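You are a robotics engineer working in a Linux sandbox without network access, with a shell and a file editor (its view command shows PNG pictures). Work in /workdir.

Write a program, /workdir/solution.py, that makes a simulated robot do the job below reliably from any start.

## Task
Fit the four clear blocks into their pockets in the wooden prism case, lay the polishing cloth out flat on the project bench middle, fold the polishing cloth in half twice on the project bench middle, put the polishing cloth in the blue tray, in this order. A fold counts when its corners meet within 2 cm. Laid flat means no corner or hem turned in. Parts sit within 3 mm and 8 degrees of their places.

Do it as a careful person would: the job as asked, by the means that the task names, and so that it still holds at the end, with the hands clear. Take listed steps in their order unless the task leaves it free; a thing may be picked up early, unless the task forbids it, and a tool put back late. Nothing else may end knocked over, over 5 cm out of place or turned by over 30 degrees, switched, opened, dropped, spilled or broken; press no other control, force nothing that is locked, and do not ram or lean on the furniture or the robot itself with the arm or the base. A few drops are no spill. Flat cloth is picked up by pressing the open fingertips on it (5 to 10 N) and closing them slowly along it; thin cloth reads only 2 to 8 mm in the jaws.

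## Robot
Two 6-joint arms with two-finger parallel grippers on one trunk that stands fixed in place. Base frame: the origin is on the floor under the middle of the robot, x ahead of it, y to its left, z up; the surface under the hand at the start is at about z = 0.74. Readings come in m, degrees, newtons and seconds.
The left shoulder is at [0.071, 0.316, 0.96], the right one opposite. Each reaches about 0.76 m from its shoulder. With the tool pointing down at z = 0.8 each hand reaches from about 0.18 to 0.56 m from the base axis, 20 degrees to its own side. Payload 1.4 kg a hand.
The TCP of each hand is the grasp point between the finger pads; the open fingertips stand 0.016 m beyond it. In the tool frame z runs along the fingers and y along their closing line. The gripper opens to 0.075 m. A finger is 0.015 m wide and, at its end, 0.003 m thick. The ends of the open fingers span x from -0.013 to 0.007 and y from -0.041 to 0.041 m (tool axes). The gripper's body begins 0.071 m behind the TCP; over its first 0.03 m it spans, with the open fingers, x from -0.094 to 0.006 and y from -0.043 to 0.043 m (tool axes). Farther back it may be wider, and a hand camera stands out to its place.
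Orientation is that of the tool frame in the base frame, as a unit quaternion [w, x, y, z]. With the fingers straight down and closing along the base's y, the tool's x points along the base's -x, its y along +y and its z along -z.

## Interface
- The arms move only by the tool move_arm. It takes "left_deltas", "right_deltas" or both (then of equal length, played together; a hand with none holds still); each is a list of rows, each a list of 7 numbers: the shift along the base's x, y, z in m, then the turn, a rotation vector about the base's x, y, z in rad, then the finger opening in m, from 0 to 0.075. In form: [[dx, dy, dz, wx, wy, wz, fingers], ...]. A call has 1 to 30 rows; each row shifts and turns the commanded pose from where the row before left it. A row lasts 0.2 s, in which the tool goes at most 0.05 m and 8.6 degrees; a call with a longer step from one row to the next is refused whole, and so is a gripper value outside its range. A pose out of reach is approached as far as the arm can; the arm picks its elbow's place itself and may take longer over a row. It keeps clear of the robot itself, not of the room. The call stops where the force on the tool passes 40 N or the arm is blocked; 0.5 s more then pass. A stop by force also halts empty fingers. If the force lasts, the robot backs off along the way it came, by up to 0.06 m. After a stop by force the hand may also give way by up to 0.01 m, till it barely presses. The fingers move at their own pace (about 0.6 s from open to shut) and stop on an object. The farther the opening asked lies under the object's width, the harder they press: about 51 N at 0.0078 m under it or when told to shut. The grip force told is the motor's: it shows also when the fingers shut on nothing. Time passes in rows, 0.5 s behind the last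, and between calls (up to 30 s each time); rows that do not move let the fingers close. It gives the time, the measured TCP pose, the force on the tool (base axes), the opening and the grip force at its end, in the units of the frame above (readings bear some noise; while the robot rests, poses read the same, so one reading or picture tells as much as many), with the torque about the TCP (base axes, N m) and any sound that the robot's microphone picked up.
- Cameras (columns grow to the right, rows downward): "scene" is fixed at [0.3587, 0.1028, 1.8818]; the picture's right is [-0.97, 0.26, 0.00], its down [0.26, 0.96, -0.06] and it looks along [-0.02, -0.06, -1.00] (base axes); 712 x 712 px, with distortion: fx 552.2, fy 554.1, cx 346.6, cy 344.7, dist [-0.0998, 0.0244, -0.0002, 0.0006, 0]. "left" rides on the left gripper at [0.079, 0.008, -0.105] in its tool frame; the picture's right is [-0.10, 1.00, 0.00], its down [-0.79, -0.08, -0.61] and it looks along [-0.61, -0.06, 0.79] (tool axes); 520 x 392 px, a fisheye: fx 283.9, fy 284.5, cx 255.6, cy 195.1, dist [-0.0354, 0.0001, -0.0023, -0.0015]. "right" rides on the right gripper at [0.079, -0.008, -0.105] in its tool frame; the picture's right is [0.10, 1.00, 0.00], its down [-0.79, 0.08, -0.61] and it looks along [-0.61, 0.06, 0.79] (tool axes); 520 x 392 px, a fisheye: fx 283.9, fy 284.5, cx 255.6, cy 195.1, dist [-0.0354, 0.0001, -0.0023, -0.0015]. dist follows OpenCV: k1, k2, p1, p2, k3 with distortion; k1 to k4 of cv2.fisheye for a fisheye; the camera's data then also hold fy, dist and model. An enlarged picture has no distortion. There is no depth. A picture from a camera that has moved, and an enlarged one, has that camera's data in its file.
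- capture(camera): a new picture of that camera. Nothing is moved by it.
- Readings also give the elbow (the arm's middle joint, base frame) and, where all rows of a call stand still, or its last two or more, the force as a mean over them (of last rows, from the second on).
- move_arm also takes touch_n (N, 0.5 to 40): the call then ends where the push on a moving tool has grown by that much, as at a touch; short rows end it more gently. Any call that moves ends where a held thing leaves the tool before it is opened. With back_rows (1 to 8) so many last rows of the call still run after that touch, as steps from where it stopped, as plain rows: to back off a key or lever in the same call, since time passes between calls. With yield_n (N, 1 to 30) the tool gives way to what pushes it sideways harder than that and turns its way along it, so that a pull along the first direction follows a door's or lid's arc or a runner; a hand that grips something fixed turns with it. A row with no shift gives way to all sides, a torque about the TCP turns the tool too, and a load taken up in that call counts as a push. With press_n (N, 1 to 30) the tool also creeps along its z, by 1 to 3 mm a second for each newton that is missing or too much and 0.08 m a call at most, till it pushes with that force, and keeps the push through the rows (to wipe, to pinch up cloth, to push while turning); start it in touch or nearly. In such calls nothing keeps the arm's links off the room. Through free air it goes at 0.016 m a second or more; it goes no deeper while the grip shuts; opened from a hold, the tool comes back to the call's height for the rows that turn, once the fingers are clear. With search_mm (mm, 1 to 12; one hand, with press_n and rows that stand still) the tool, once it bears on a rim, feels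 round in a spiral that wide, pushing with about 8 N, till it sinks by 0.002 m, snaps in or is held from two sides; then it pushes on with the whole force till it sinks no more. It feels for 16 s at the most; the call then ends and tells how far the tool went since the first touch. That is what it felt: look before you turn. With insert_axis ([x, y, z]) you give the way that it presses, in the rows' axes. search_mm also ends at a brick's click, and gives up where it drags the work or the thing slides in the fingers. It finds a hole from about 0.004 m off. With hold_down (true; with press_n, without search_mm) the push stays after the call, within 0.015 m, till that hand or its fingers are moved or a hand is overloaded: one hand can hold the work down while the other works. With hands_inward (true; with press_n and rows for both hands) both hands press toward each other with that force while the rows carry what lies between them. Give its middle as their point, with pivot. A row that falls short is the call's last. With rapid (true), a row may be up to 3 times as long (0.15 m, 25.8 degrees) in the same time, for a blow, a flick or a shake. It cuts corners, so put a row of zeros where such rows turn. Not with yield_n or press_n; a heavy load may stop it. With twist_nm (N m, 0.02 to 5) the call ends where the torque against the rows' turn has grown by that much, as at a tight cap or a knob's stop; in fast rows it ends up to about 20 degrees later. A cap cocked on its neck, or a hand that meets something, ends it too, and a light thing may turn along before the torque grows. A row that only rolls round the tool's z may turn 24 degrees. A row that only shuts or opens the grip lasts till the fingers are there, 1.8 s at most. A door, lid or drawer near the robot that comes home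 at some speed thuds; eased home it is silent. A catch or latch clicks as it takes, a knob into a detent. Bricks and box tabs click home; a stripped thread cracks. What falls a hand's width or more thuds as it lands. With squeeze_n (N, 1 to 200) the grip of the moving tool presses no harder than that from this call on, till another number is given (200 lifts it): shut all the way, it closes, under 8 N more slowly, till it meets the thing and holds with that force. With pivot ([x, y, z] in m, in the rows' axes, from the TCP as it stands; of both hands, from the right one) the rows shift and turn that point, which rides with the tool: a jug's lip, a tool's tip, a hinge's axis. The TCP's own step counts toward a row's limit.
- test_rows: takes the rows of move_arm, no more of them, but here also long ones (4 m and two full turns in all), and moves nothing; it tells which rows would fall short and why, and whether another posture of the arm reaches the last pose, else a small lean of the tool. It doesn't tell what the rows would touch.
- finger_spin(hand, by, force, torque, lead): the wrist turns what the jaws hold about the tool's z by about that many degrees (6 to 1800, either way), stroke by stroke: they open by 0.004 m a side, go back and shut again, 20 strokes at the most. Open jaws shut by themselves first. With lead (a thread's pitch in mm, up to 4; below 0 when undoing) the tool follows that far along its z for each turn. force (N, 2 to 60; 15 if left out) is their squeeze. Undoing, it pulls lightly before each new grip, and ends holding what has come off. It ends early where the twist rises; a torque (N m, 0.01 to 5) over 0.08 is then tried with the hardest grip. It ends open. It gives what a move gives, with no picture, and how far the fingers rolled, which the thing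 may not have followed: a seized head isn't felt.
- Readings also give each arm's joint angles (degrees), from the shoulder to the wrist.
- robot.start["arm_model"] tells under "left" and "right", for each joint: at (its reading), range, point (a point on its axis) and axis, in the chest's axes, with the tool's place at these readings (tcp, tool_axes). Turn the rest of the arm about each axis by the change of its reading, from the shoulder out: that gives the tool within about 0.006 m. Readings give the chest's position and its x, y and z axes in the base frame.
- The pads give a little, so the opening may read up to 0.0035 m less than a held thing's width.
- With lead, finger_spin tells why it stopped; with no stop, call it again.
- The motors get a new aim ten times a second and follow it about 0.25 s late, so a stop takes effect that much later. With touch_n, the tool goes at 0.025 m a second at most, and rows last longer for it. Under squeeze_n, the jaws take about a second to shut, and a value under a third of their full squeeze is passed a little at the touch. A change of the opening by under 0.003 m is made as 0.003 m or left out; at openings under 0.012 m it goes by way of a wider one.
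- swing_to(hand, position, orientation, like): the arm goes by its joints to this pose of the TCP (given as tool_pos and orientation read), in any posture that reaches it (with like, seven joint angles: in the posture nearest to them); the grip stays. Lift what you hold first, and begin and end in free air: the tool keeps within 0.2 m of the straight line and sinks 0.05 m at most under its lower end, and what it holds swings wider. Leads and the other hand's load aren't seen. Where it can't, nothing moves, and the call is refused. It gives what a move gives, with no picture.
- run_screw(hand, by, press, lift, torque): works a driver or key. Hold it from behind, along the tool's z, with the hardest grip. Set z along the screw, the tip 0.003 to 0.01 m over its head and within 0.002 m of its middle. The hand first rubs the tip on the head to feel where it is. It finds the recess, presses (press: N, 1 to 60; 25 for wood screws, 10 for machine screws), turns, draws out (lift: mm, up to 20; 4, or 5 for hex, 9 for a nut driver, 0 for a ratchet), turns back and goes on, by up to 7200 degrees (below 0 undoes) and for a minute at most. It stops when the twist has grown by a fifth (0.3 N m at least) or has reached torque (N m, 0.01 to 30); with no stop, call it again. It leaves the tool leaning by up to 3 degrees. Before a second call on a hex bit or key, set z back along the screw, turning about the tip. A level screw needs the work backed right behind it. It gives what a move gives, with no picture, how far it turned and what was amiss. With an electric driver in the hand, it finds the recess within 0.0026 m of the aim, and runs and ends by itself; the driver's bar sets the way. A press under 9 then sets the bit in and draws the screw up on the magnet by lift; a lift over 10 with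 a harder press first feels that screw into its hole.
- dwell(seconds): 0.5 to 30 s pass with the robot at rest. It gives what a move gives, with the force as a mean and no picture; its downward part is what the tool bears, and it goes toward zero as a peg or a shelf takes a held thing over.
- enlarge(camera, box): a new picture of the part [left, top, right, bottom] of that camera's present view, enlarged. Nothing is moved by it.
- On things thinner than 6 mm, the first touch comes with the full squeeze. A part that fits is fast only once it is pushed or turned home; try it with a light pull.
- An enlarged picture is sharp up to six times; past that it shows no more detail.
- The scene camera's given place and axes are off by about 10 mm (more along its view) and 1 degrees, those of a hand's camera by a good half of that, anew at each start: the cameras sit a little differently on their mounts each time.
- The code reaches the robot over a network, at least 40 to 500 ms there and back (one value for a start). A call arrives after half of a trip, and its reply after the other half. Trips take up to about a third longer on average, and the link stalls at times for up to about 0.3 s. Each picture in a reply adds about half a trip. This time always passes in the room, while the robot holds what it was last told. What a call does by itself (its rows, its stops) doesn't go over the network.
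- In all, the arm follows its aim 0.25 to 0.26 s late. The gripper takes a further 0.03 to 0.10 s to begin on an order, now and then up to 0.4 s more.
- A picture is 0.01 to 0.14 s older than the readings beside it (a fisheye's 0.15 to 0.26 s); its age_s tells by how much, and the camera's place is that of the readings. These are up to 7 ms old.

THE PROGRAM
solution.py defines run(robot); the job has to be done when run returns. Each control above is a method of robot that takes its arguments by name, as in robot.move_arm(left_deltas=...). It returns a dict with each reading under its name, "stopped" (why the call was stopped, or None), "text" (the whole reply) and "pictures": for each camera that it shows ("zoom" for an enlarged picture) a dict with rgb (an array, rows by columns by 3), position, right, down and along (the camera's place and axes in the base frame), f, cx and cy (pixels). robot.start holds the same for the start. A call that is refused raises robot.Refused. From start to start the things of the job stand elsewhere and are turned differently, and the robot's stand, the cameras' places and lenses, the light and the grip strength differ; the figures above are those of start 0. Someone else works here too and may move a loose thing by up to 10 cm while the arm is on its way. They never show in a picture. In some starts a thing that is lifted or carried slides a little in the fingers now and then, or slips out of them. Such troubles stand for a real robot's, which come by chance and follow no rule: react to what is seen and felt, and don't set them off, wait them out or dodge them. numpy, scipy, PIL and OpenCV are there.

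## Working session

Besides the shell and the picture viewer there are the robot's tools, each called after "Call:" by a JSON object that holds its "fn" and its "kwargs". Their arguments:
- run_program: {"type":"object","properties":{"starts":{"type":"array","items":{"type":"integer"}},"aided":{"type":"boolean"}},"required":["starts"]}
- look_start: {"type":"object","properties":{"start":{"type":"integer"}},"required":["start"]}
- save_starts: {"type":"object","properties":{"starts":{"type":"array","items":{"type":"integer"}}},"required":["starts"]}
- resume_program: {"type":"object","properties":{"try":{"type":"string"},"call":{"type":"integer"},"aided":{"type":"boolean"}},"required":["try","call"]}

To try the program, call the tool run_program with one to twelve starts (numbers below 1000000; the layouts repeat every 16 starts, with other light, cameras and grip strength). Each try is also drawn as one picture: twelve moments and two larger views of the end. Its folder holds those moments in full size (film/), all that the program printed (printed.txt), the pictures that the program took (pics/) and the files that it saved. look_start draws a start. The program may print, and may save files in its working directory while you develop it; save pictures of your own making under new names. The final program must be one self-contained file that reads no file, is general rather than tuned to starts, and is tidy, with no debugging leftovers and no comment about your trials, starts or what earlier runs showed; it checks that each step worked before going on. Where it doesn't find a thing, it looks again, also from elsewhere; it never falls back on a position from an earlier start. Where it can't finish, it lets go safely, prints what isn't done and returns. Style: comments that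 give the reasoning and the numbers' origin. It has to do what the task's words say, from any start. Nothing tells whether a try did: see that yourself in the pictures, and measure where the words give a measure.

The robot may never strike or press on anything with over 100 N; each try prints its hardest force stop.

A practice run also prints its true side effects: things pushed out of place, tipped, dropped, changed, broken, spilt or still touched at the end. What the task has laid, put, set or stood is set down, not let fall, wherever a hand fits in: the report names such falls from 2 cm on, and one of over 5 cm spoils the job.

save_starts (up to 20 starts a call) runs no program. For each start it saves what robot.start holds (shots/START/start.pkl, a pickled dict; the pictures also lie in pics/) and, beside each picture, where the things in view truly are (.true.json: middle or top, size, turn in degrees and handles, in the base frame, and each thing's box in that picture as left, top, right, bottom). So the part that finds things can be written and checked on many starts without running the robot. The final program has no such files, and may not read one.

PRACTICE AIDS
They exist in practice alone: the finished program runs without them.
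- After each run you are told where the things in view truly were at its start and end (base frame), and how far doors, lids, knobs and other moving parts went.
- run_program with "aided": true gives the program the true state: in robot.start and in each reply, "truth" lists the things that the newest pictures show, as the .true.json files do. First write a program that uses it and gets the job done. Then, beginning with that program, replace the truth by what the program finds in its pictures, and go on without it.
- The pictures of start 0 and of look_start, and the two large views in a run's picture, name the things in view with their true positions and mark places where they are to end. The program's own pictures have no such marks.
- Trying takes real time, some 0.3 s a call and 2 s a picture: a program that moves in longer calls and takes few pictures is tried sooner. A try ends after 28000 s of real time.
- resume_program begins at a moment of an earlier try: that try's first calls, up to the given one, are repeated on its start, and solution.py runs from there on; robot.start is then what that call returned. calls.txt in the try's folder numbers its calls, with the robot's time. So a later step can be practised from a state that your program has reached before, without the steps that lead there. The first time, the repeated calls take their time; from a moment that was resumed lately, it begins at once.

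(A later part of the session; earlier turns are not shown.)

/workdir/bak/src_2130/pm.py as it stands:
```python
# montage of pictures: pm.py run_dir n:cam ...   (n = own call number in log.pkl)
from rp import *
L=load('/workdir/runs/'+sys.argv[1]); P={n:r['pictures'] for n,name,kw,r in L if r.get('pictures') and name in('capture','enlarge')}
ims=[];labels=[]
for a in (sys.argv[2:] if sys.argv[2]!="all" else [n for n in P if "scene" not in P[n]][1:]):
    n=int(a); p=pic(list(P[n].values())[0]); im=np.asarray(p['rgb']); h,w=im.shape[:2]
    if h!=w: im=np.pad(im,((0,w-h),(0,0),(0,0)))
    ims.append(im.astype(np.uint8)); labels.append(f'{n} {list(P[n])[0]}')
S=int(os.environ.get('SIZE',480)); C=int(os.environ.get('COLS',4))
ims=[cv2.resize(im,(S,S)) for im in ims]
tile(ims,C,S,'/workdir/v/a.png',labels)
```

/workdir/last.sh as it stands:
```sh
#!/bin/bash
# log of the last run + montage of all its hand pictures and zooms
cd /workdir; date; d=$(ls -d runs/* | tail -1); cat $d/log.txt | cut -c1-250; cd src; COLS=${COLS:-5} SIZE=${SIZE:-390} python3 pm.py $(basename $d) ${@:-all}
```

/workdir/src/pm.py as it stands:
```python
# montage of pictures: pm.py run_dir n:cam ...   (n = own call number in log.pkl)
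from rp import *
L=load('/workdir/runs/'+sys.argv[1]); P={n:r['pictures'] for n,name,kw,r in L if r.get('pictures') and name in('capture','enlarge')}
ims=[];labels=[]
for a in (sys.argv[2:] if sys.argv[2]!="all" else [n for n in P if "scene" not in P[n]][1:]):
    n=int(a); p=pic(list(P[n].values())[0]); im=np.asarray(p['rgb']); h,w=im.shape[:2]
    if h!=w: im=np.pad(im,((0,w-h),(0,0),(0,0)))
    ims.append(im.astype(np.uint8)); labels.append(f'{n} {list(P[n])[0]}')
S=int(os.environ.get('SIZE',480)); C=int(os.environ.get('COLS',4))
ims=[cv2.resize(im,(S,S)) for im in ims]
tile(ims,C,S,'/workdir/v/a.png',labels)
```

```bash
cd /workdir && cat src/e42b.py && tail -5 src/e42.py && wc -l src/[a-z]_*.py
```

```text
class Z(ClothJob):
    def zlog(self, tag, hand=None):
        self.rig.robot.capture(camera=(hand or self.right).side)
        C = np.array(self.rig.robot.truth['polishing cloth']['own_corners']); D = cdist(C, C) * 1e3; m = C.mean(0) * vec(1, 1, 0) + BENCH_Z * EZ
        log('   ', self.rig.robot.n, tag, [h.opening for h in (self.right, self.left)], (m[:2] * 1e3).round(), ((C - m) * 1e3).round().astype(int).tolist(),
            np.array([D[0,1],D[2,3],D[1,2],D[0,3],D[0,2],D[1,3]]).round(), 'top', self.rig.robot.truth['polishing cloth']['top_z'])

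    def square_up(self, lie, wide=0.046, narrow=0.024, off=0.003, drop=0.0055, force=4, slant=20 * DEG, band=0.025, hand=None, toward=270 * DEG):
        corners = at_height(lie.quadrangle()[0], BENCH_Z)
        back, crease = halving_line(corners[:, :2], toward)
        outward = unit(back - crease); aside = np.cross(outward, EZ)
        rim = at_height(lie.rim, BENCH_Z)
        far = rim[(rim - crease) @ outward > 0.12]
        edge = (far @ aside).max() - band
        near = far[np.abs(far @ aside - edge) < 0.008]
        fence = outward * ((near @ outward).max() + off) + aside * edge + BENCH_Z * EZ
        d = along(heading(outward) + slant)
        self.facing_play = 8 * DEG
        strain, stations = min((self.steady([{h: Goal(fence - d * wide / 2, heading(d) + math.pi / 2, math.asin(drop / narrow))}]) for h in ([hand] if hand else self.rig.hands)), key=lambda o: o[0])
        hand, goal = stations[0].popitem()
        side = np.sign(along(goal.facing + math.pi / 2) @ d)
        jaws = np.linspace(wide, narrow, round((wide - narrow) / 0.004) + 1)
        steps = [tip_pose(Goal(fence - d * w / 2 + EZ * (0.007 - drop / 2), goal.facing, -side * math.asin(drop / (w + 0.003))), goal.facing, goal.lean) for w in jaws]
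        log(' square', hand.side, round(strain, 1), fence, round(goal.facing / DEG), round(goal.lean / DEG))
        self.hover({hand: steps[0]}, wide)
        self.lead({hand: goal_of(raised(steps[0], 0.035))}, {hand: goal_of(raised(steps[0], 0.012))})
        miss = -np.clip(gap(hand.aim, hand.at)[:3], -0.004, 0.004) * vec(1, 1, 0)
        steps = [shifted(T, miss) for T in steps]
        pressed = [hand.pressing(T, force) for T in steps]
        self.rig.play({hand: line(hand.aim, steps[0], rows=2) + line(steps[0], pressed[0], rows=2)})
        log('   at', (gap(shifted(steps[0], -miss), hand.at) * S6).round(1), hand.force); self.zlog('down', hand)
        self.rig.play({hand: pressed + pressed[-1:]}, {hand: np.r_[jaws, narrow]})
        log('   at', (gap(shifted(steps[-1], -miss), hand.at) * S6).round(1), hand.force); self.zlog('shut', hand)
        self.rig.play({hand: line(hand.aim, steps[-1], rows=1) + line(steps[-1], raised(steps[-1], 0.04), rows=4)})
        self.zlog('lifted', hand)
        self.tag = 'fed'
        return self.look()

    def swing(self, lie, to, hand, facing):
        back, crease = halving_line(lie.quadrangle()[0], 190 * DEG); middle = (back + crease) / 2
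        self.shove({hand: Goal(middle, facing * DEG)}, middle, vec(*to, BENCH_Z), 1.15 * wrap(270 * DEG - heading(crease - back)))
        self.tag = 'shoved'
        return self.look()

def run(robot):
    robot, rig, place, s = quick(robot)
    try:
        job = Z(place); job.tag = 'fold2'; lie = job.look(); R, L = job.right, job.left
        experiment(job, lie, R, L)
    except Exception:
        import traceback; log(traceback.format_exc())
    log('end', robot.n, _tm.time() - robot.t0)
        experiment(job, lie, R, L)
    except Exception:
        import traceback; log(traceback.format_exc())
    log('end', robot.n, _tm.time() - robot.t0)
def experiment(job, lie, R, L): lie = job.square_up(lie, hand=L, drop=0.001, band=0.03, slant=8*DEG, off=0.0, narrow=0.02); lie = job.square_up(lie, hand=L, drop=0.0, band=0.03, slant=8*DEG, off=0.0, narrow=0.02, force=6)
   275 src/a_geom.py
   230 src/b_motion.py
   293 src/c_fit.py
    86 src/d_calib.py
    82 src/e_room.py
    99 src/f_blocks.py
   172 src/g_plan.py
   141 src/h_setup.py
   361 src/i_blockjob.py
   123 src/j_cloth.py
   264 src/k_clothhands.py
   411 src/l_clothjob.py
  2537 total
```

Call:
{"fn": "resume_program", "kwargs": {"try": "062_start0", "call": 159, "aided": true}}

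```text
start 0: the program ran to its end; ended at 471 s after 30 calls; force stops 0; side effects: none; picture: runs/063_start0/film.png
truly, at the start (base frame, m): wooden prism case middle [0.608, 0.378, 0.75], turned 172.0 degrees; triangular prism middle [0.346, 0.395, 0.765], turned -70.0 degrees; half-round block middle [0.266, 0.523, 0.754], turned -86.0 degrees; oblong block middle [0.436, 0.367, 0.765], turned -126.0 degrees; round block middle [0.458, 0.475, 0.759], turned -96.0 degrees; polishing cloth middle [0.446, 0.063, 0.764], its own corners [[0.435, 0.18, 0.741], [0.477, 0.101, 0.741], [0.435, -0.082, 0.741], [0.411, 0.116, 0.776]], 17% lying open; cloth tray top [0.451, -0.242, 0.744], turned -96.0 degrees; prism board middle [0.369, 0.438, 0.746], turned -90.0 degrees; blue tray middle [0.451, -0.242, 0.752], turned -96.0 degrees
truly, at the end (base frame, m): wooden prism case middle [0.608, 0.378, 0.75], turned 172.0 degrees; triangular prism middle [0.346, 0.395, 0.765], turned -70.0 degrees; half-round block middle [0.266, 0.523, 0.754], turned -86.0 degrees; oblong block middle [0.436, 0.367, 0.765], turned -126.0 degrees; round block middle [0.458, 0.475, 0.759], turned -96.0 degrees; polishing cloth middle [0.399, 0.096, 0.744], its own corners [[0.452, 0.189, 0.741], [0.435, 0.2, 0.741], [0.45, 0.212, 0.745], [0.458, 0.2, 0.75]], 27% lying open; project bench middle top [0.49, 0.108, 0.74], turned -90.0 degrees; cloth tray top [0.452, -0.286, 0.744], turned -97.0 degrees; prism board middle [0.369, 0.438, 0.746], turned -90.0 degrees
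```

```bash
cd /workdir && ./last.sh
```

```text
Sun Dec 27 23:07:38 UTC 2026
4 == fold2 share 0.27 quad [181. 175. 184. 182.] flaw 12 open 0.27 top 0.763 mid [0.463 0.169] d01,23,12,03,02,13 [18. 18. 19.  7. 23. 19.] C [[1, -10, 0], [-12, 2, 0], [4, 13, 0], [6, -5, 2]] 
 square left 0.0 [0.4471 0.1779 0.74  ] 378 0
   at [-2.3  2.3 -6.8  0.3  0.5 -0.1] [-1.3  0.5  4.7]
    8 down [0.075, 0.0455] [463. 169.] [[1, -10, 0], [-12, 2, 2], [4, 13, 3], [7, -5, 7]] [18. 19. 19. 10. 23. 21.] top 0.763
   at [-1.  -2.3 -7.2  0.   0.3 -0.2] [ 1.3 -0.8  2.2]
    10 shut [0.075, 0.019] [455. 180.] [[2, -4, 0], [-12, 6, 1], [4, 3, 7], [5, -5, 18]] [17. 13. 17. 18.  9. 26.] top 0.763
    12 lifted [0.075, 0.0188] [455. 185.] [[3, -8, 1], [-13, 2, 1], [1, 10, 6], [9, -3, 11]] [19. 16. 17. 13. 19. 25.] top 0.763
15 == fed share 0.27 quad [184. 175. 178. 183.] flaw 13 open 0.26 top 0.763 mid [0.455 0.185] d01,23,12,03,02,13 [19. 16. 17. 13. 19. 25.] C [[3, -8, -4], [-13, 2, -4], [1, 10, 1], [9, -3, 6]] 
 square left 0.0 [0.4421 0.1877 0.74  ] 383 0
   at [-1.2  1.4 -7.   0.5  0.7 -0. ] [-1.2 -0.8  6.1]
    19 down [0.075, 0.0458] [456. 185.] [[3, -8, 1], [-14, 2, 3], [1, 9, 9], [11, -4, 13]] [19. 17. 17. 15. 19. 27.] top 0.763
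   at [ 2.2 -3.9 -7.7  0.2 -0.1  0.2] [ 3.1 -1.5  3. ]
    21 shut [0.075, 0.0194] [453. 187.] [[0, -2, 5], [-11, -3, 1], [3, 1, 5], [7, 4, 23]] [12. 19. 15. 20.  4. 29.] top 0.769
    23 lifted [0.075, 0.0192] [449. 200.] [[3, -11, 1], [-14, 0, 1], [1, 12, 5], [9, 0, 10]] [20. 15. 20. 15. 23. 25.] top 0.763
26 == fed share 0.27 quad [184. 174. 179. 186.] flaw 15 open 0.27 top 0.763 mid [0.449 0.2  ] d01,23,12,03,02,13 [20. 15. 20. 15. 23. 25.] C [[3, -11, -3], [-14, 0, -3], [1, 12, 1], [9, 0, 6]] 
end 26 106.83611464500427
```

View /workdir/v/a.png

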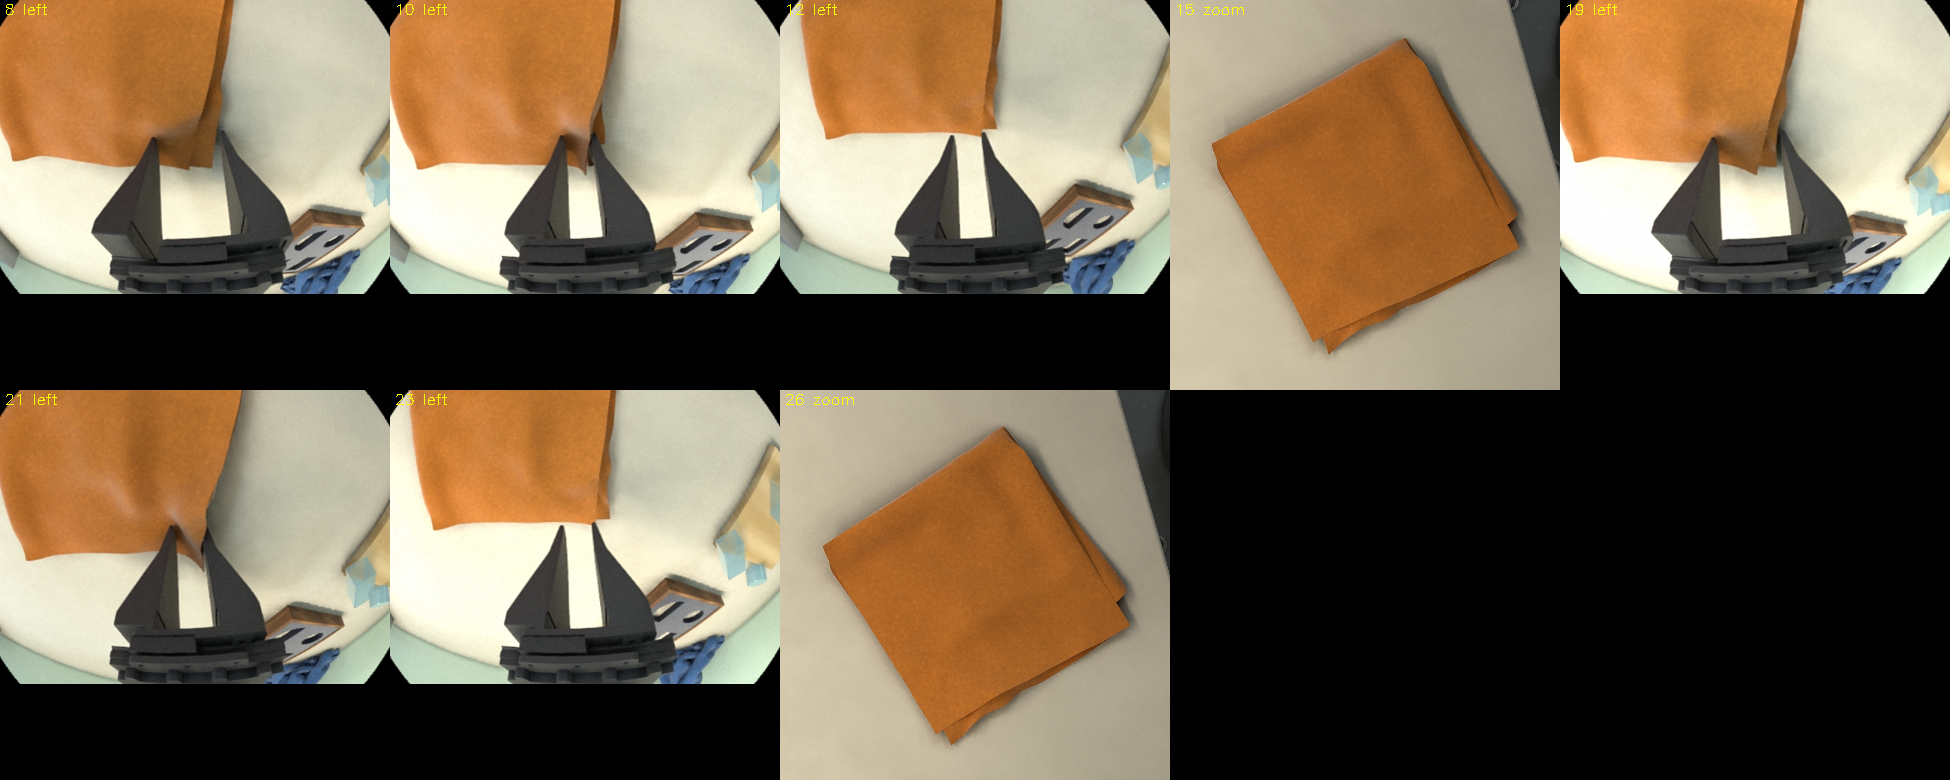

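```bash
cd /workdir && cat src/j_cloth.py src/k_clothhands.py
```

```text
# ---------------------------------------------------------------------------
# Seeing the cloth
# ---------------------------------------------------------------------------

SIDE = 0.35

Tip = namedtuple("Tip", "place inward clean")      # clean: from 0 to 1, how like a corner of the cloth it is


def redness(rgb):
    return np.log((rgb[..., 0] + 8) / (rgb[..., 1] + 8))


def line_through(points):
    """The line that fits the points: their middle, its direction from first to last, and how far they stray."""
    middle = points.mean(0)
    _, spreads, axes = np.linalg.svd(points - middle, full_matrices=False)
    return middle, axes[0] * np.sign(axes[0] @ (points[-1] - points[0])), spreads[1] / math.sqrt(len(points))


class Lie:
    """How the cloth lies, by its outline seen from above."""

    def __init__(self, view, low, high, bare=0.05):
        """`bare` is the redness of the bench."""
        self.bounds, self.bare = (low, high), bare
        self.plan, mask = self.cloth_in(view)
        plan = self.plan
        self.cloth_at_first = mask
        core = blobs_in(ndimage.binary_opening(mask, iterations=5), 0.003, plan.step)
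        if not core:
            raise Trouble("the cloth can't be seen")
        self.mask = ndimage.binary_fill_holes(ndimage.binary_dilation(core[0], iterations=15, mask=ndimage.binary_opening(mask)))
        contour = max(cv2.findContours(self.mask.astype(np.uint8), cv2.RETR_EXTERNAL, cv2.CHAIN_APPROX_NONE)[0], key=len)
        if cv2.contourArea(contour, oriented=True) < 0:
            contour = np.ascontiguousarray(contour[::-1])
        self.rim = plan.place(contour[:, 0])        # anticlockwise
        self.vertices = plan.place(cv2.approxPolyDP(contour, 5, True)[:, 0])
        self.share = self.mask.sum() * plan.step ** 2 / SIDE ** 2
        self.middle = plan.xy[self.mask].mean(0)
        self.depths = cv2.distanceTransform(self.mask.astype(np.uint8), cv2.DIST_L2, 5) * plan.step

    def cloth_in(self, view):
        plan = Plan(view, *self.bounds, 0.001, BENCH_Z + 0.002)
        return plan, plan.seen & (redness(cv2.GaussianBlur(plan.rgb, (0, 0), 0.8)) > self.bare + CLOTH_RED)

    def strayed(self, view):
        """The area of cloth that a later view shows outside this outline; parts of it may be hidden."""
        outside = self.cloth_in(view)[1] & ~ndimage.binary_dilation(self.cloth_at_first, iterations=3)
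        return ndimage.binary_opening(outside).sum() * self.plan.step ** 2

    def depth(self, points):
        """How far points lie inside the outline; 0 outside."""
        return sample(self.depths, (np.asarray(points)[..., :2] - self.plan.low) / self.plan.step)

    def rim_from(self, point):
        return np.roll(self.rim, -np.linalg.norm(self.rim - point, axis=1).argmin(), 0)

    def tips(self):
        """The pointed places of the outline. At a corner of the cloth two straight hems meet squarely."""
        tips = []
        for point in self.vertices:
            rim = self.rim_from(point)
            (a, onward, stray_a), (b, back, stray_b) = line_through(rim[6:55]), line_through(rim[-6:-55:-1])
            angle = (heading(back) - heading(onward)) % (2 * math.pi)
            if 0 < angle < 145 * DEG:
                meeting = a + onward * cross2(b - a, back) / cross2(onward, back)
                blunt = np.linalg.norm(rim - meeting, axis=1).min()
                clean = math.exp(-((angle - 90 * DEG) / (22 * DEG)) ** 2 - ((stray_a + stray_b) / 0.005) ** 2 - (blunt / 0.011) ** 2)
                tips.append(Tip(meeting if blunt < 0.005 else point, unit(onward + back), clean))
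        return tips

    def bulge(self, a, b):
        """How far the shorter stretch of the outline between two of its points strays from a straight line."""
        rim = self.rim_from(a)
        end = np.linalg.norm(rim - b, axis=1).argmin()
        return min(np.abs(cross2(part - a, unit(b - a))).max() for part in (rim[:end + 1], rim[end:]))

    def quadrangle(self):
        """The four corners (anticlockwise) at which lines along the outline's sides meet, and how far
        that figure and the outline are apart at the worst place."""
        corners = cv2.boxPoints(cv2.minAreaRect(self.rim.astype(np.float32))).astype(float)
        corners = corners[::int(np.sign(cross2(corners[1] - corners[0], corners[2] - corners[1])))]
        for _ in range(3):
            lines = []
            for a, b in zip(corners, np.roll(corners, -1, 0)):
                nearest = cdist(np.linspace(a, b, 41)[4:-4], self.rim).argmin(1)
                lines.append(line_through(self.rim[nearest])[:2])
            corners = np.array([p + u * cross2(q - p, v) / (cross2(u, v) + 1e-9) for (p, u), (q, v) in zip(lines[-1:] + lines, lines)])
        return corners, self.shortfall(corners)

    def full_square(self):
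        """The corners (anticlockwise) of the cloth's full square, laid along as much of the outline as can be."""
        def misfit(placing):
            beyond = np.abs((self.rim[::4] - placing[:2]) @ turn(EZ * placing[2])[:2, :2]).max(1) - SIDE / 2
            return (np.minimum(np.abs(beyond), 0.008) + np.maximum(beyond, 0) / 2).mean()

        placings = []
        for yaw in np.arange(0, 90, 1.5) * DEG:
            axes = turn(EZ * yaw)[:2, :2]
            flush = np.array([(self.rim @ axes).min(0) + SIDE / 2 + 0.002, (self.rim @ axes).max(0) - SIDE / 2 - 0.002])
            placings += [np.r_[axes @ middle, yaw] for middle in itertools.product(*flush.T)]
        first = min(placings, key=misfit)
        best = minimize(misfit, first, method="Nelder-Mead", options={"initial_simplex": first + np.r_[np.zeros((1, 3)), np.diag([0.003, 0.003, 0.02])]}).x
        return np.array([best[:2] + along(best[2] + angle * DEG)[:2] * SIDE / math.sqrt(2) for angle in (45, 135, 225, 315)])

    def shortfall(self, corners):
        """How far a figure with these corners and the outline are apart at the worst place."""
        apart = cdist(np.linspace(corners, np.roll(corners, -1, 0), 100).reshape(-1, 2), self.rim)
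        return max(apart.min(0).max(), apart.min(1).max())


def side_lengths(corners):
    return np.linalg.norm(np.roll(corners, -1, 0) - corners, axis=1)


def halving_line(corners, direction):
    """The middles of the two opposite sides whose connection runs most nearly in this direction."""
    middles = at_height((corners + np.roll(corners, -1, 0)) / 2, BENCH_Z)
    first = max(range(4), key=lambda i: unit(middles[i - 2] - middles[i]) @ along(direction))
    return middles[first], middles[first - 2]


# ---------------------------------------------------------------------------
# Handling cloth. Moves are given for the fingertips; the hands lean as their reach demands.
# ---------------------------------------------------------------------------

FINGERTIP = vec(0.004, 0, TIP)
PINCH_SPAN = 0.04       # a narrower pinch often fails to raise a pleat in this cloth
PINCH_FORCE = 8.0

# Where the fingertips are to be. `roll` tips the wrist to the right of `facing`; `lean` is free if not given.
Goal = namedtuple("Goal", "tip facing roll lean", defaults=(0.0, None))


def fingertip(T):
    return apply(T, FINGERTIP)


def tip_pose(goal, facing, lean):
    R = turn(along(facing) * goal.roll) @ tool_axes(facing, lean)
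    return pose(R, goal.tip - R @ FINGERTIP)


def goal_of(T):
    facing, roll = wrap(heading(T[:3, 1]) - math.pi / 2), math.asin(T[2, 1])
    return Goal(fingertip(T), facing, roll, math.atan2(T[:3, 2] @ along(facing), -T[2, 2] / math.cos(roll)))


def stance_of(T):
    return vec(*goal_of(T)[1::2])


class ClothHands:
    def __init__(self, place):
        self.place, self.rig, self.room = place, place.rig, place.room
        self.facing_play = 30 * DEG     # how freely a hand may turn off the facing of its goal
        self.missed = []                # where pinches came up empty since the cloth was last laid

    def strain(self, hand, goal, stance, other=None):
        """How awkward a stance (facing, lean) is at a goal; from 50 on it can't be taken.
        `other` is the bulk of the other arm."""
        T = tip_pose(goal, *stance)
        q = hand.joints(T)
        margins = vec((spare(q) - 2 * DEG) / (12 * DEG), self_clearance(q) / 0.02,
                      (self.room.body_clearance(hand, T) - 0.005) / 0.02,
                      1 if other is None else (space_between(hand.bulk(T), other) - 0.015) / 0.04)
        leaning = (stance[1] - 10 * DEG) / (40 * DEG) if goal.lean is None else (stance[1] - goal.lean) / (8 * DEG)
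        return ((wrap(stance[0] - goal.facing) / self.facing_play) ** 2 + leaning ** 2
                + 3 * (np.maximum(0, 1 - margins) ** 2).sum() + 50 * (margins.min() < 0))

    def best_stance(self, hand, goal, near=None, other=None):
        """(strain, stance) at a goal; the search starts from the stance `near`."""
        def best_of(stances):
            return min((self.strain(hand, goal, stance, other), *stance) for stance in stances)

        best = best_of([(goal.facing, goal.lean or 0.0)] + ([] if near is None else [near]))
        if best[0] > 50 or near is None:
            best = min(best, best_of(itertools.product(goal.facing + vec(-50, -25, 0, 25, 50) * DEG, np.arange(-16, 90, 11) * DEG)))
        for step in vec(8, 4, 2) * DEG:
            while (nearby := best_of(best[1:] + step * np.array([[1, 0], [-1, 0], [0, 1], [0, -1]])))[0] < best[0]:
                best = nearby
        return best[0], vec(*best[1:])

    def poses_for(self, goals, near=None):
        """The summed strain and the tool poses for {hand: goal}, with the arms clear of each other."""
        stances, strains = {hand: near and stance_of(near[hand]) for hand in goals}, {}
        bulks = {}
        for hand in list(goals) * len(goals):
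            other = next((bulk for owner, bulk in bulks.items() if owner is not hand), None)
            strains[hand], stances[hand] = self.best_stance(hand, goals[hand], stances[hand], other)
            bulks[hand] = hand.bulk(tip_pose(goals[hand], *stances[hand]))
            if len(bulks) == 2 and space_between(*bulks.values()) > 0.055:
                break
        return sum(strains.values()), {hand: tip_pose(goals[hand], *stances[hand]) for hand in goals}

    def steady(self, stations):
        """A hand that changes its lean twists what it has pinched. Finds for each hand the way round and the one
        lean that suit all stations best; gives the strain, and the stations with that filled in."""
        options = {}
        for hand in stations[0]:
            rated = []
            for sense, lean in itertools.product((1, -1), np.arange(-20, 46, 5) * DEG):
                goals = [Goal(tip, facing + (sense < 0) * math.pi, roll * sense, lean) for tip, facing, roll, _ in (s[hand] for s in stations)]
                rated.append((sum(self.strain(hand, goal, goal[1::2]) for goal in goals) + (lean / (60 * DEG)) ** 2, goals))
            options[hand] = [(strain, goals, [hand.bulk(tip_pose(goal, *goal[1::2])) for goal in goals])
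                             for strain, goals in sorted(rated, key=lambda option: option[0])[:12]]

        def together(pair):
            spaces = [space_between(*bulks) for bulks in zip(*(option[2] for option in pair))] if len(pair) == 2 else []
            return sum(option[0] for option in pair) + sum(3 * max(0, 1 - (space - 0.015) / 0.04) ** 2 + 50 * (space < 0.015) for space in spaces)

        best = min(itertools.product(*options.values()), key=together)
        return together(best), [dict(zip(options, goals)) for goals in zip(*(option[1] for option in best))]

    def lead(self, *stations, speed=0.12):
        """Leads hands together through stations, each {hand: goal}. Says whether they got there."""
        hands = list(stations[0])
        poses, ways = {hand: hand.aim for hand in hands}, {hand: [] for hand in hands}
        last = np.array([np.hstack(goal_of(hand.aim)[:3]) for hand in hands])
        for station in stations:
            end = np.array([np.hstack(station[hand][:3]) for hand in hands])
            end[:, 3] = last[:, 3] + wrap(end[:, 3] - last[:, 3])
            pieces = int(max(np.linalg.norm((end - last)[:, :3], axis=1).max() / 0.06, np.abs(end - last)[:, 3].max() / (15 * DEG))) + 1
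            for marks in np.linspace(last, end, pieces + 1)[1:]:
                strain, onward = self.poses_for({hand: Goal(mark[:3], *mark[3:], station[hand].lean) for hand, mark in zip(hands, marks)}, poses)
                if strain > 50:
                    log('  strained', marks.ravel(), [stance_of(T) / DEG for T in onward.values()])
                rows = max(rows_needed(poses[hand], onward[hand], speed) for hand in hands)
                for hand in hands:
                    ways[hand] += line(poses[hand], onward[hand], rows=rows)
                poses = onward
            last = end
        return self.follow({hand: eased(hand.aim, way) for hand, way in ways.items()})

    def follow(self, ways):
        """Plays ways to their end. The robot stops when a pleat settles in the jaws just as when it slips out;
        the hands go on in both cases, and the next picture tells how the cloth lies."""
        for _ in range(4):
            stopped = self.rig.play(ways)
            if stopped:
                log('  STOP', stopped, [l for l in self.rig.robot.last['text'].split('\n') if 'row' in l], [hand.opening for hand in ways])
            if not stopped or "left the" not in stopped:
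                break
            row = np.argmin(sum(np.array([np.linalg.norm(gap(hand.at, T)[:3]) for T in way]) for hand, way in ways.items()))
            ways = {hand: way[row:] for hand, way in ways.items()}
        return not stopped

    def grip_for(self, hand, lie, point, facing):
        """(strain, pose) of the pinch nearest to a point of the outline that has both fingertips 8 mm inside it."""
        spots = at_height(box_points((-0.06, -0.06, 0), (0.06, 0.06, 0), (61, 61, 1))[:, :2] + point[:2], BENCH_Z)
        # Leaning as far as the bench allows, a hand reaches 0.63 m from its shoulder.
        costs = np.linalg.norm(spots[:, :2] - point[:2], axis=1) + 3 * np.maximum(0, np.linalg.norm((spots - hand.shoulder)[:, :2], axis=1) - 0.63)
        for place in self.missed:
            costs += np.maximum(0, 0.02 - np.linalg.norm(spots[:, :2] - place, axis=1)) * 2
        tip, stance = spots[np.argmin(costs + (lie.depth(spots) < 0.015))], None
        for _ in range(2):
            strain, stance = self.best_stance(hand, Goal(tip, facing), stance)
            across = along(stance[0] + math.pi / 2) * (PINCH_SPAN / 2 + 0.0015)
            tip = spots[np.argmin(costs + 20 * np.maximum(0, 0.008 - np.minimum(lie.depth(spots + across), lie.depth(spots - across))))]
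        T = tip_pose(Goal(tip, facing), *stance)
        blocked = self.room.clearance(apply(raised(T, 0.004), finger_points(PINCH_SPAN)), bench=False) < 0.003
        return strain + 50 * (blocked or lie.depth(tip[None])[0] < 0.004), T

    def holds(self, hand):
        """Shut on nothing the jaws read 0; one pleat of this cloth reads 1.6 mm."""
        return hand.opening > 0.0007

    def hover(self, poses, span=PINCH_SPAN):
        """Takes hands through free air to just over their pinches."""
        goals = {hand: goal_of(raised(T, 0.085))._replace(lean=None) for hand, T in poses.items()}
        over = self.poses_for(goals, poses)[1]
        if self.rig.play({hand: free_way(self.room, hand, hand.aim, T) for hand, T in over.items()}, dict.fromkeys(over, span)):
            log('  STOP hover', [l for l in self.rig.robot.last['text'].split('\n') if 'row' in l])  #dev
            for hand in [*over, *over]:     # the arms were in each other's way
                self.place.travel(hand, over[hand], span)

    def pinch(self, poses, force=PINCH_FORCE):
        """Presses the open fingertips on the cloth and shuts them slowly; says whether they all hold it."""
        rig, poses = self.rig, dict(poses)
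        self.lead({hand: goal_of(raised(T, 0.035)) for hand, T in poses.items()}, {hand: goal_of(raised(T, 0.012)) for hand, T in poses.items()})
        ways = {}
        for hand, T in poses.items():
            log('   miss', (gap(raised(T, 0.012), hand.at) * S6).round(1))
            poses[hand] = T = shifted(T, -np.clip(gap(hand.aim, hand.at)[:3], -0.004, 0.004) * vec(1, 1, 0))
            ways[hand] = line(hand.aim, T, rows=2) + line(T, hand.pressing(T, force), rows=3)
        if rig.play({hand: way + way[-1:] * 9 for hand, way in ways.items()}, {hand: hand.grip * np.r_[np.ones(6), np.linspace(1, 0, 8)] for hand in ways}):
            log('  STOP pinch', rig.robot.last['stopped'])
            rig.play({hand: way[-1:] * 4 for hand, way in ways.items()}, {hand: np.linspace(hand.opening, 0, 4) for hand in ways})
        for hand, T in poses.items():
            log('  ', rig.robot.n, hand.side, 'shut', (gap(T, hand.at) * S6).round(1), 'F', hand.force, hand.opening, rig.robot.last[hand.side + '_grasp_force'], (stance_of(T) / DEG).round())
        self.follow({hand: line(hand.aim, T, rows=2) + [raised(T, 0.012)] for hand, T in poses.items()})
        log('   up', [hand.opening for hand in poses])
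        return all(map(self.holds, poses))

    def shut_anew(self, hand, shift):
        """Sometimes a flat piece of the cloth stands between the jaws like a strut, and what lies under it is
        not held. Opened a little and shut again, `shift` farther along the pleat, the jaws work it down."""
        start = hand.aim
        T = shifted(start, along(goal_of(start).facing) * shift + (BENCH_Z + 0.003 - fingertip(start)[2]) * EZ)
        way = line(start, T, rows=2) + [hand.pressing(T, 3)] * 9
        self.rig.play({hand: way}, {hand: np.r_[0, 0, 0, [0.018] * 3, 0.012, 0.006, 0, 0, 0]})
        self.follow({hand: line(hand.aim, T, rows=2) + [start]})
        log('   anew', hand.side, hand.opening)  #dev

    def undo_pinch(self, outward, span=PINCH_SPAN):
        """Sets pinched cloth down and opens the jaws while they press on it, which pulls the pleat flat.
        Each hand gives way in its direction `outward`, so that its inner finger stays where it is."""
        if any(fingertip(hand.aim)[2] > BENCH_Z + 0.03 for hand in outward):
            return self.let_go(*outward)
        ways, jaws = {}, np.r_[0, 0, 0, np.linspace(0.014, span + 0.004, 5), [span + 0.004] * 5]
        for hand, direction in outward.items():
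            T = raised(hand.aim, BENCH_Z - fingertip(hand.aim)[2])
            across = T[:3, 1] * (T[:3, 1] @ direction)
            steps = [shifted(T, across * opening / 2) for opening in jaws[2:9]]
            ways[hand] = [T, hand.pressing(T, PINCH_FORCE / 2)] + [hand.pressing(step, PINCH_FORCE) for step in steps]
            ways[hand] += [steps[-1]] + line(steps[-1], raised(steps[-1], 0.04), rows=3)
        if self.rig.play(ways, {hand: jaws for hand in ways}):
            log('  STOP undo', self.rig.robot.last['stopped'])
            self.let_go(*outward, span=span)

    def stretch(self, span):
        """Moves the hands apart till the cloth between them is taut, which shows as their lag behind their
        aims (about 2 N at 6 mm each). Gives the distance of the fingertips with that pull eased."""
        left, right = self.rig.hands
        apart = unit(fingertip(left.aim) - fingertip(right.aim))
        while True:
            distance = (fingertip(left.at) - fingertip(right.at)) @ apart
            lag = (fingertip(left.aim) - fingertip(right.aim)) @ apart - distance
            if lag > 0.012 or distance > 1.4 * SIDE or not (self.holds(left) and self.holds(right)):
                return distance - 0.25 * lag
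            step = 0.009 + max(0, span - distance) / 2
            if not self.lead({hand: goal_of(shifted(hand.aim, apart * hand.sign * step)) for hand in (left, right)}, speed=0.08):
                return distance

    def let_go(self, *hands, span=PINCH_SPAN):
        """Opens the jaws and draws the fingers out along themselves."""
        self.rig.play({hand: [hand.aim] * 4 for hand in hands}, {hand: np.linspace(0.014, span, 4) for hand in hands})
        self.lead({hand: goal_of(shifted(hand.aim, 0.02 * EZ - 0.04 * hand.aim[:3, 2])) for hand in hands})

    def stroke(self, hand, T, outward, strokes, force):
        """Presses the fingertips on cloth at T and works the jaws while one finger stays where it is and the
        other moves `outward`. `strokes` lists the openings gone through, in steps of about 6 mm."""
        side = np.sign(T[:3, 1] @ outward)
        self.hover({hand: T}, strokes[0])
        self.lead({hand: goal_of(raised(T, 0.035))}, {hand: goal_of(raised(T, 0.016))})
        goal, steps, jaws = goal_of(T), [], []
        for start, end in zip(strokes, strokes[1:]):
            # Tipped by 0.8 degrees, the wrist puts most of its push on the finger that stays.
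            goal = goal._replace(roll=side * np.sign(end - start) * 0.8 * DEG)
            openings = np.linspace(start, end, round(abs(end - start) / 0.006) + 1)
            steps += [tip_pose(goal._replace(tip=goal.tip + side * T[:3, 1] * abs(opening - start) / 2), goal.facing, goal.lean)
                      for opening in [*openings, end]]
            goal, jaws = goal._replace(tip=fingertip(steps[-1])), [*jaws, *openings, end]
        pressed = [hand.pressing(step, force) for step in steps]
        way = line(hand.aim, steps[0], rows=2) + line(steps[0], pressed[0], rows=2) + pressed + line(steps[-1], raised(steps[-1], 0.04), rows=4)
        self.rig.play({hand: way}, {hand: np.r_[jaws[:1] * 4, jaws, jaws[-1:] * 4]})

    def across(self, tips, direction):
        """The strain and the hand and its pose for the first of these places, with the jaws closing in this direction."""
        self.facing_play = 8 * DEG
        strain, stations = min((self.steady([{hand: Goal(tip, heading(direction) + math.pi / 2)} for tip in tips])
                                for hand in self.rig.hands), key=lambda option: option[0])
        return strain, *self.poses_for(stations[0])[1].popitem()

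    def shove(self, grips, middle, to, turned):
        """Slides and turns folded cloth under the open fingertips; its plies hold to each other better than
        to the bench. `grips` gives each hand its goal on the cloth, whose `middle` is to go `to`."""
        self.facing_play = 5 * DEG
        reach = max(np.linalg.norm(goal.tip - middle) for goal in grips.values())
        count = int(max(abs(turned) / (4.5 * DEG), (np.linalg.norm(to - middle) + abs(turned) * reach) / 0.014)) + 1
        steps = []
        for share in np.arange(count + 1) / count:
            carried = pose(turn(EZ * turned * share), middle + (to - middle) * share + 0.004 * EZ)
            goals = {hand: Goal(apply(carried, goal.tip - middle), goal.facing + turned * share) for hand, goal in grips.items()}
            steps.append(self.poses_for(goals, steps[-1] if steps else None)[1])
        self.hover(steps[0], OPEN)
        self.lead({hand: goal_of(raised(T, 0.014)) for hand, T in steps[0].items()})
        ways = {}
        for hand in grips:
            pressed = [hand.pressing(step[hand], 7) for step in steps]
            ways[hand] = (line(hand.aim, steps[0][hand], rows=2) + line(steps[0][hand], pressed[0], rows=3) + pressed[1:] + pressed[-1:]
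                          + line(steps[-1][hand], raised(steps[-1][hand], 0.04), rows=4))
        self.follow(ways)
        log(' shove', [hand.side for hand in grips], turned / DEG)
```

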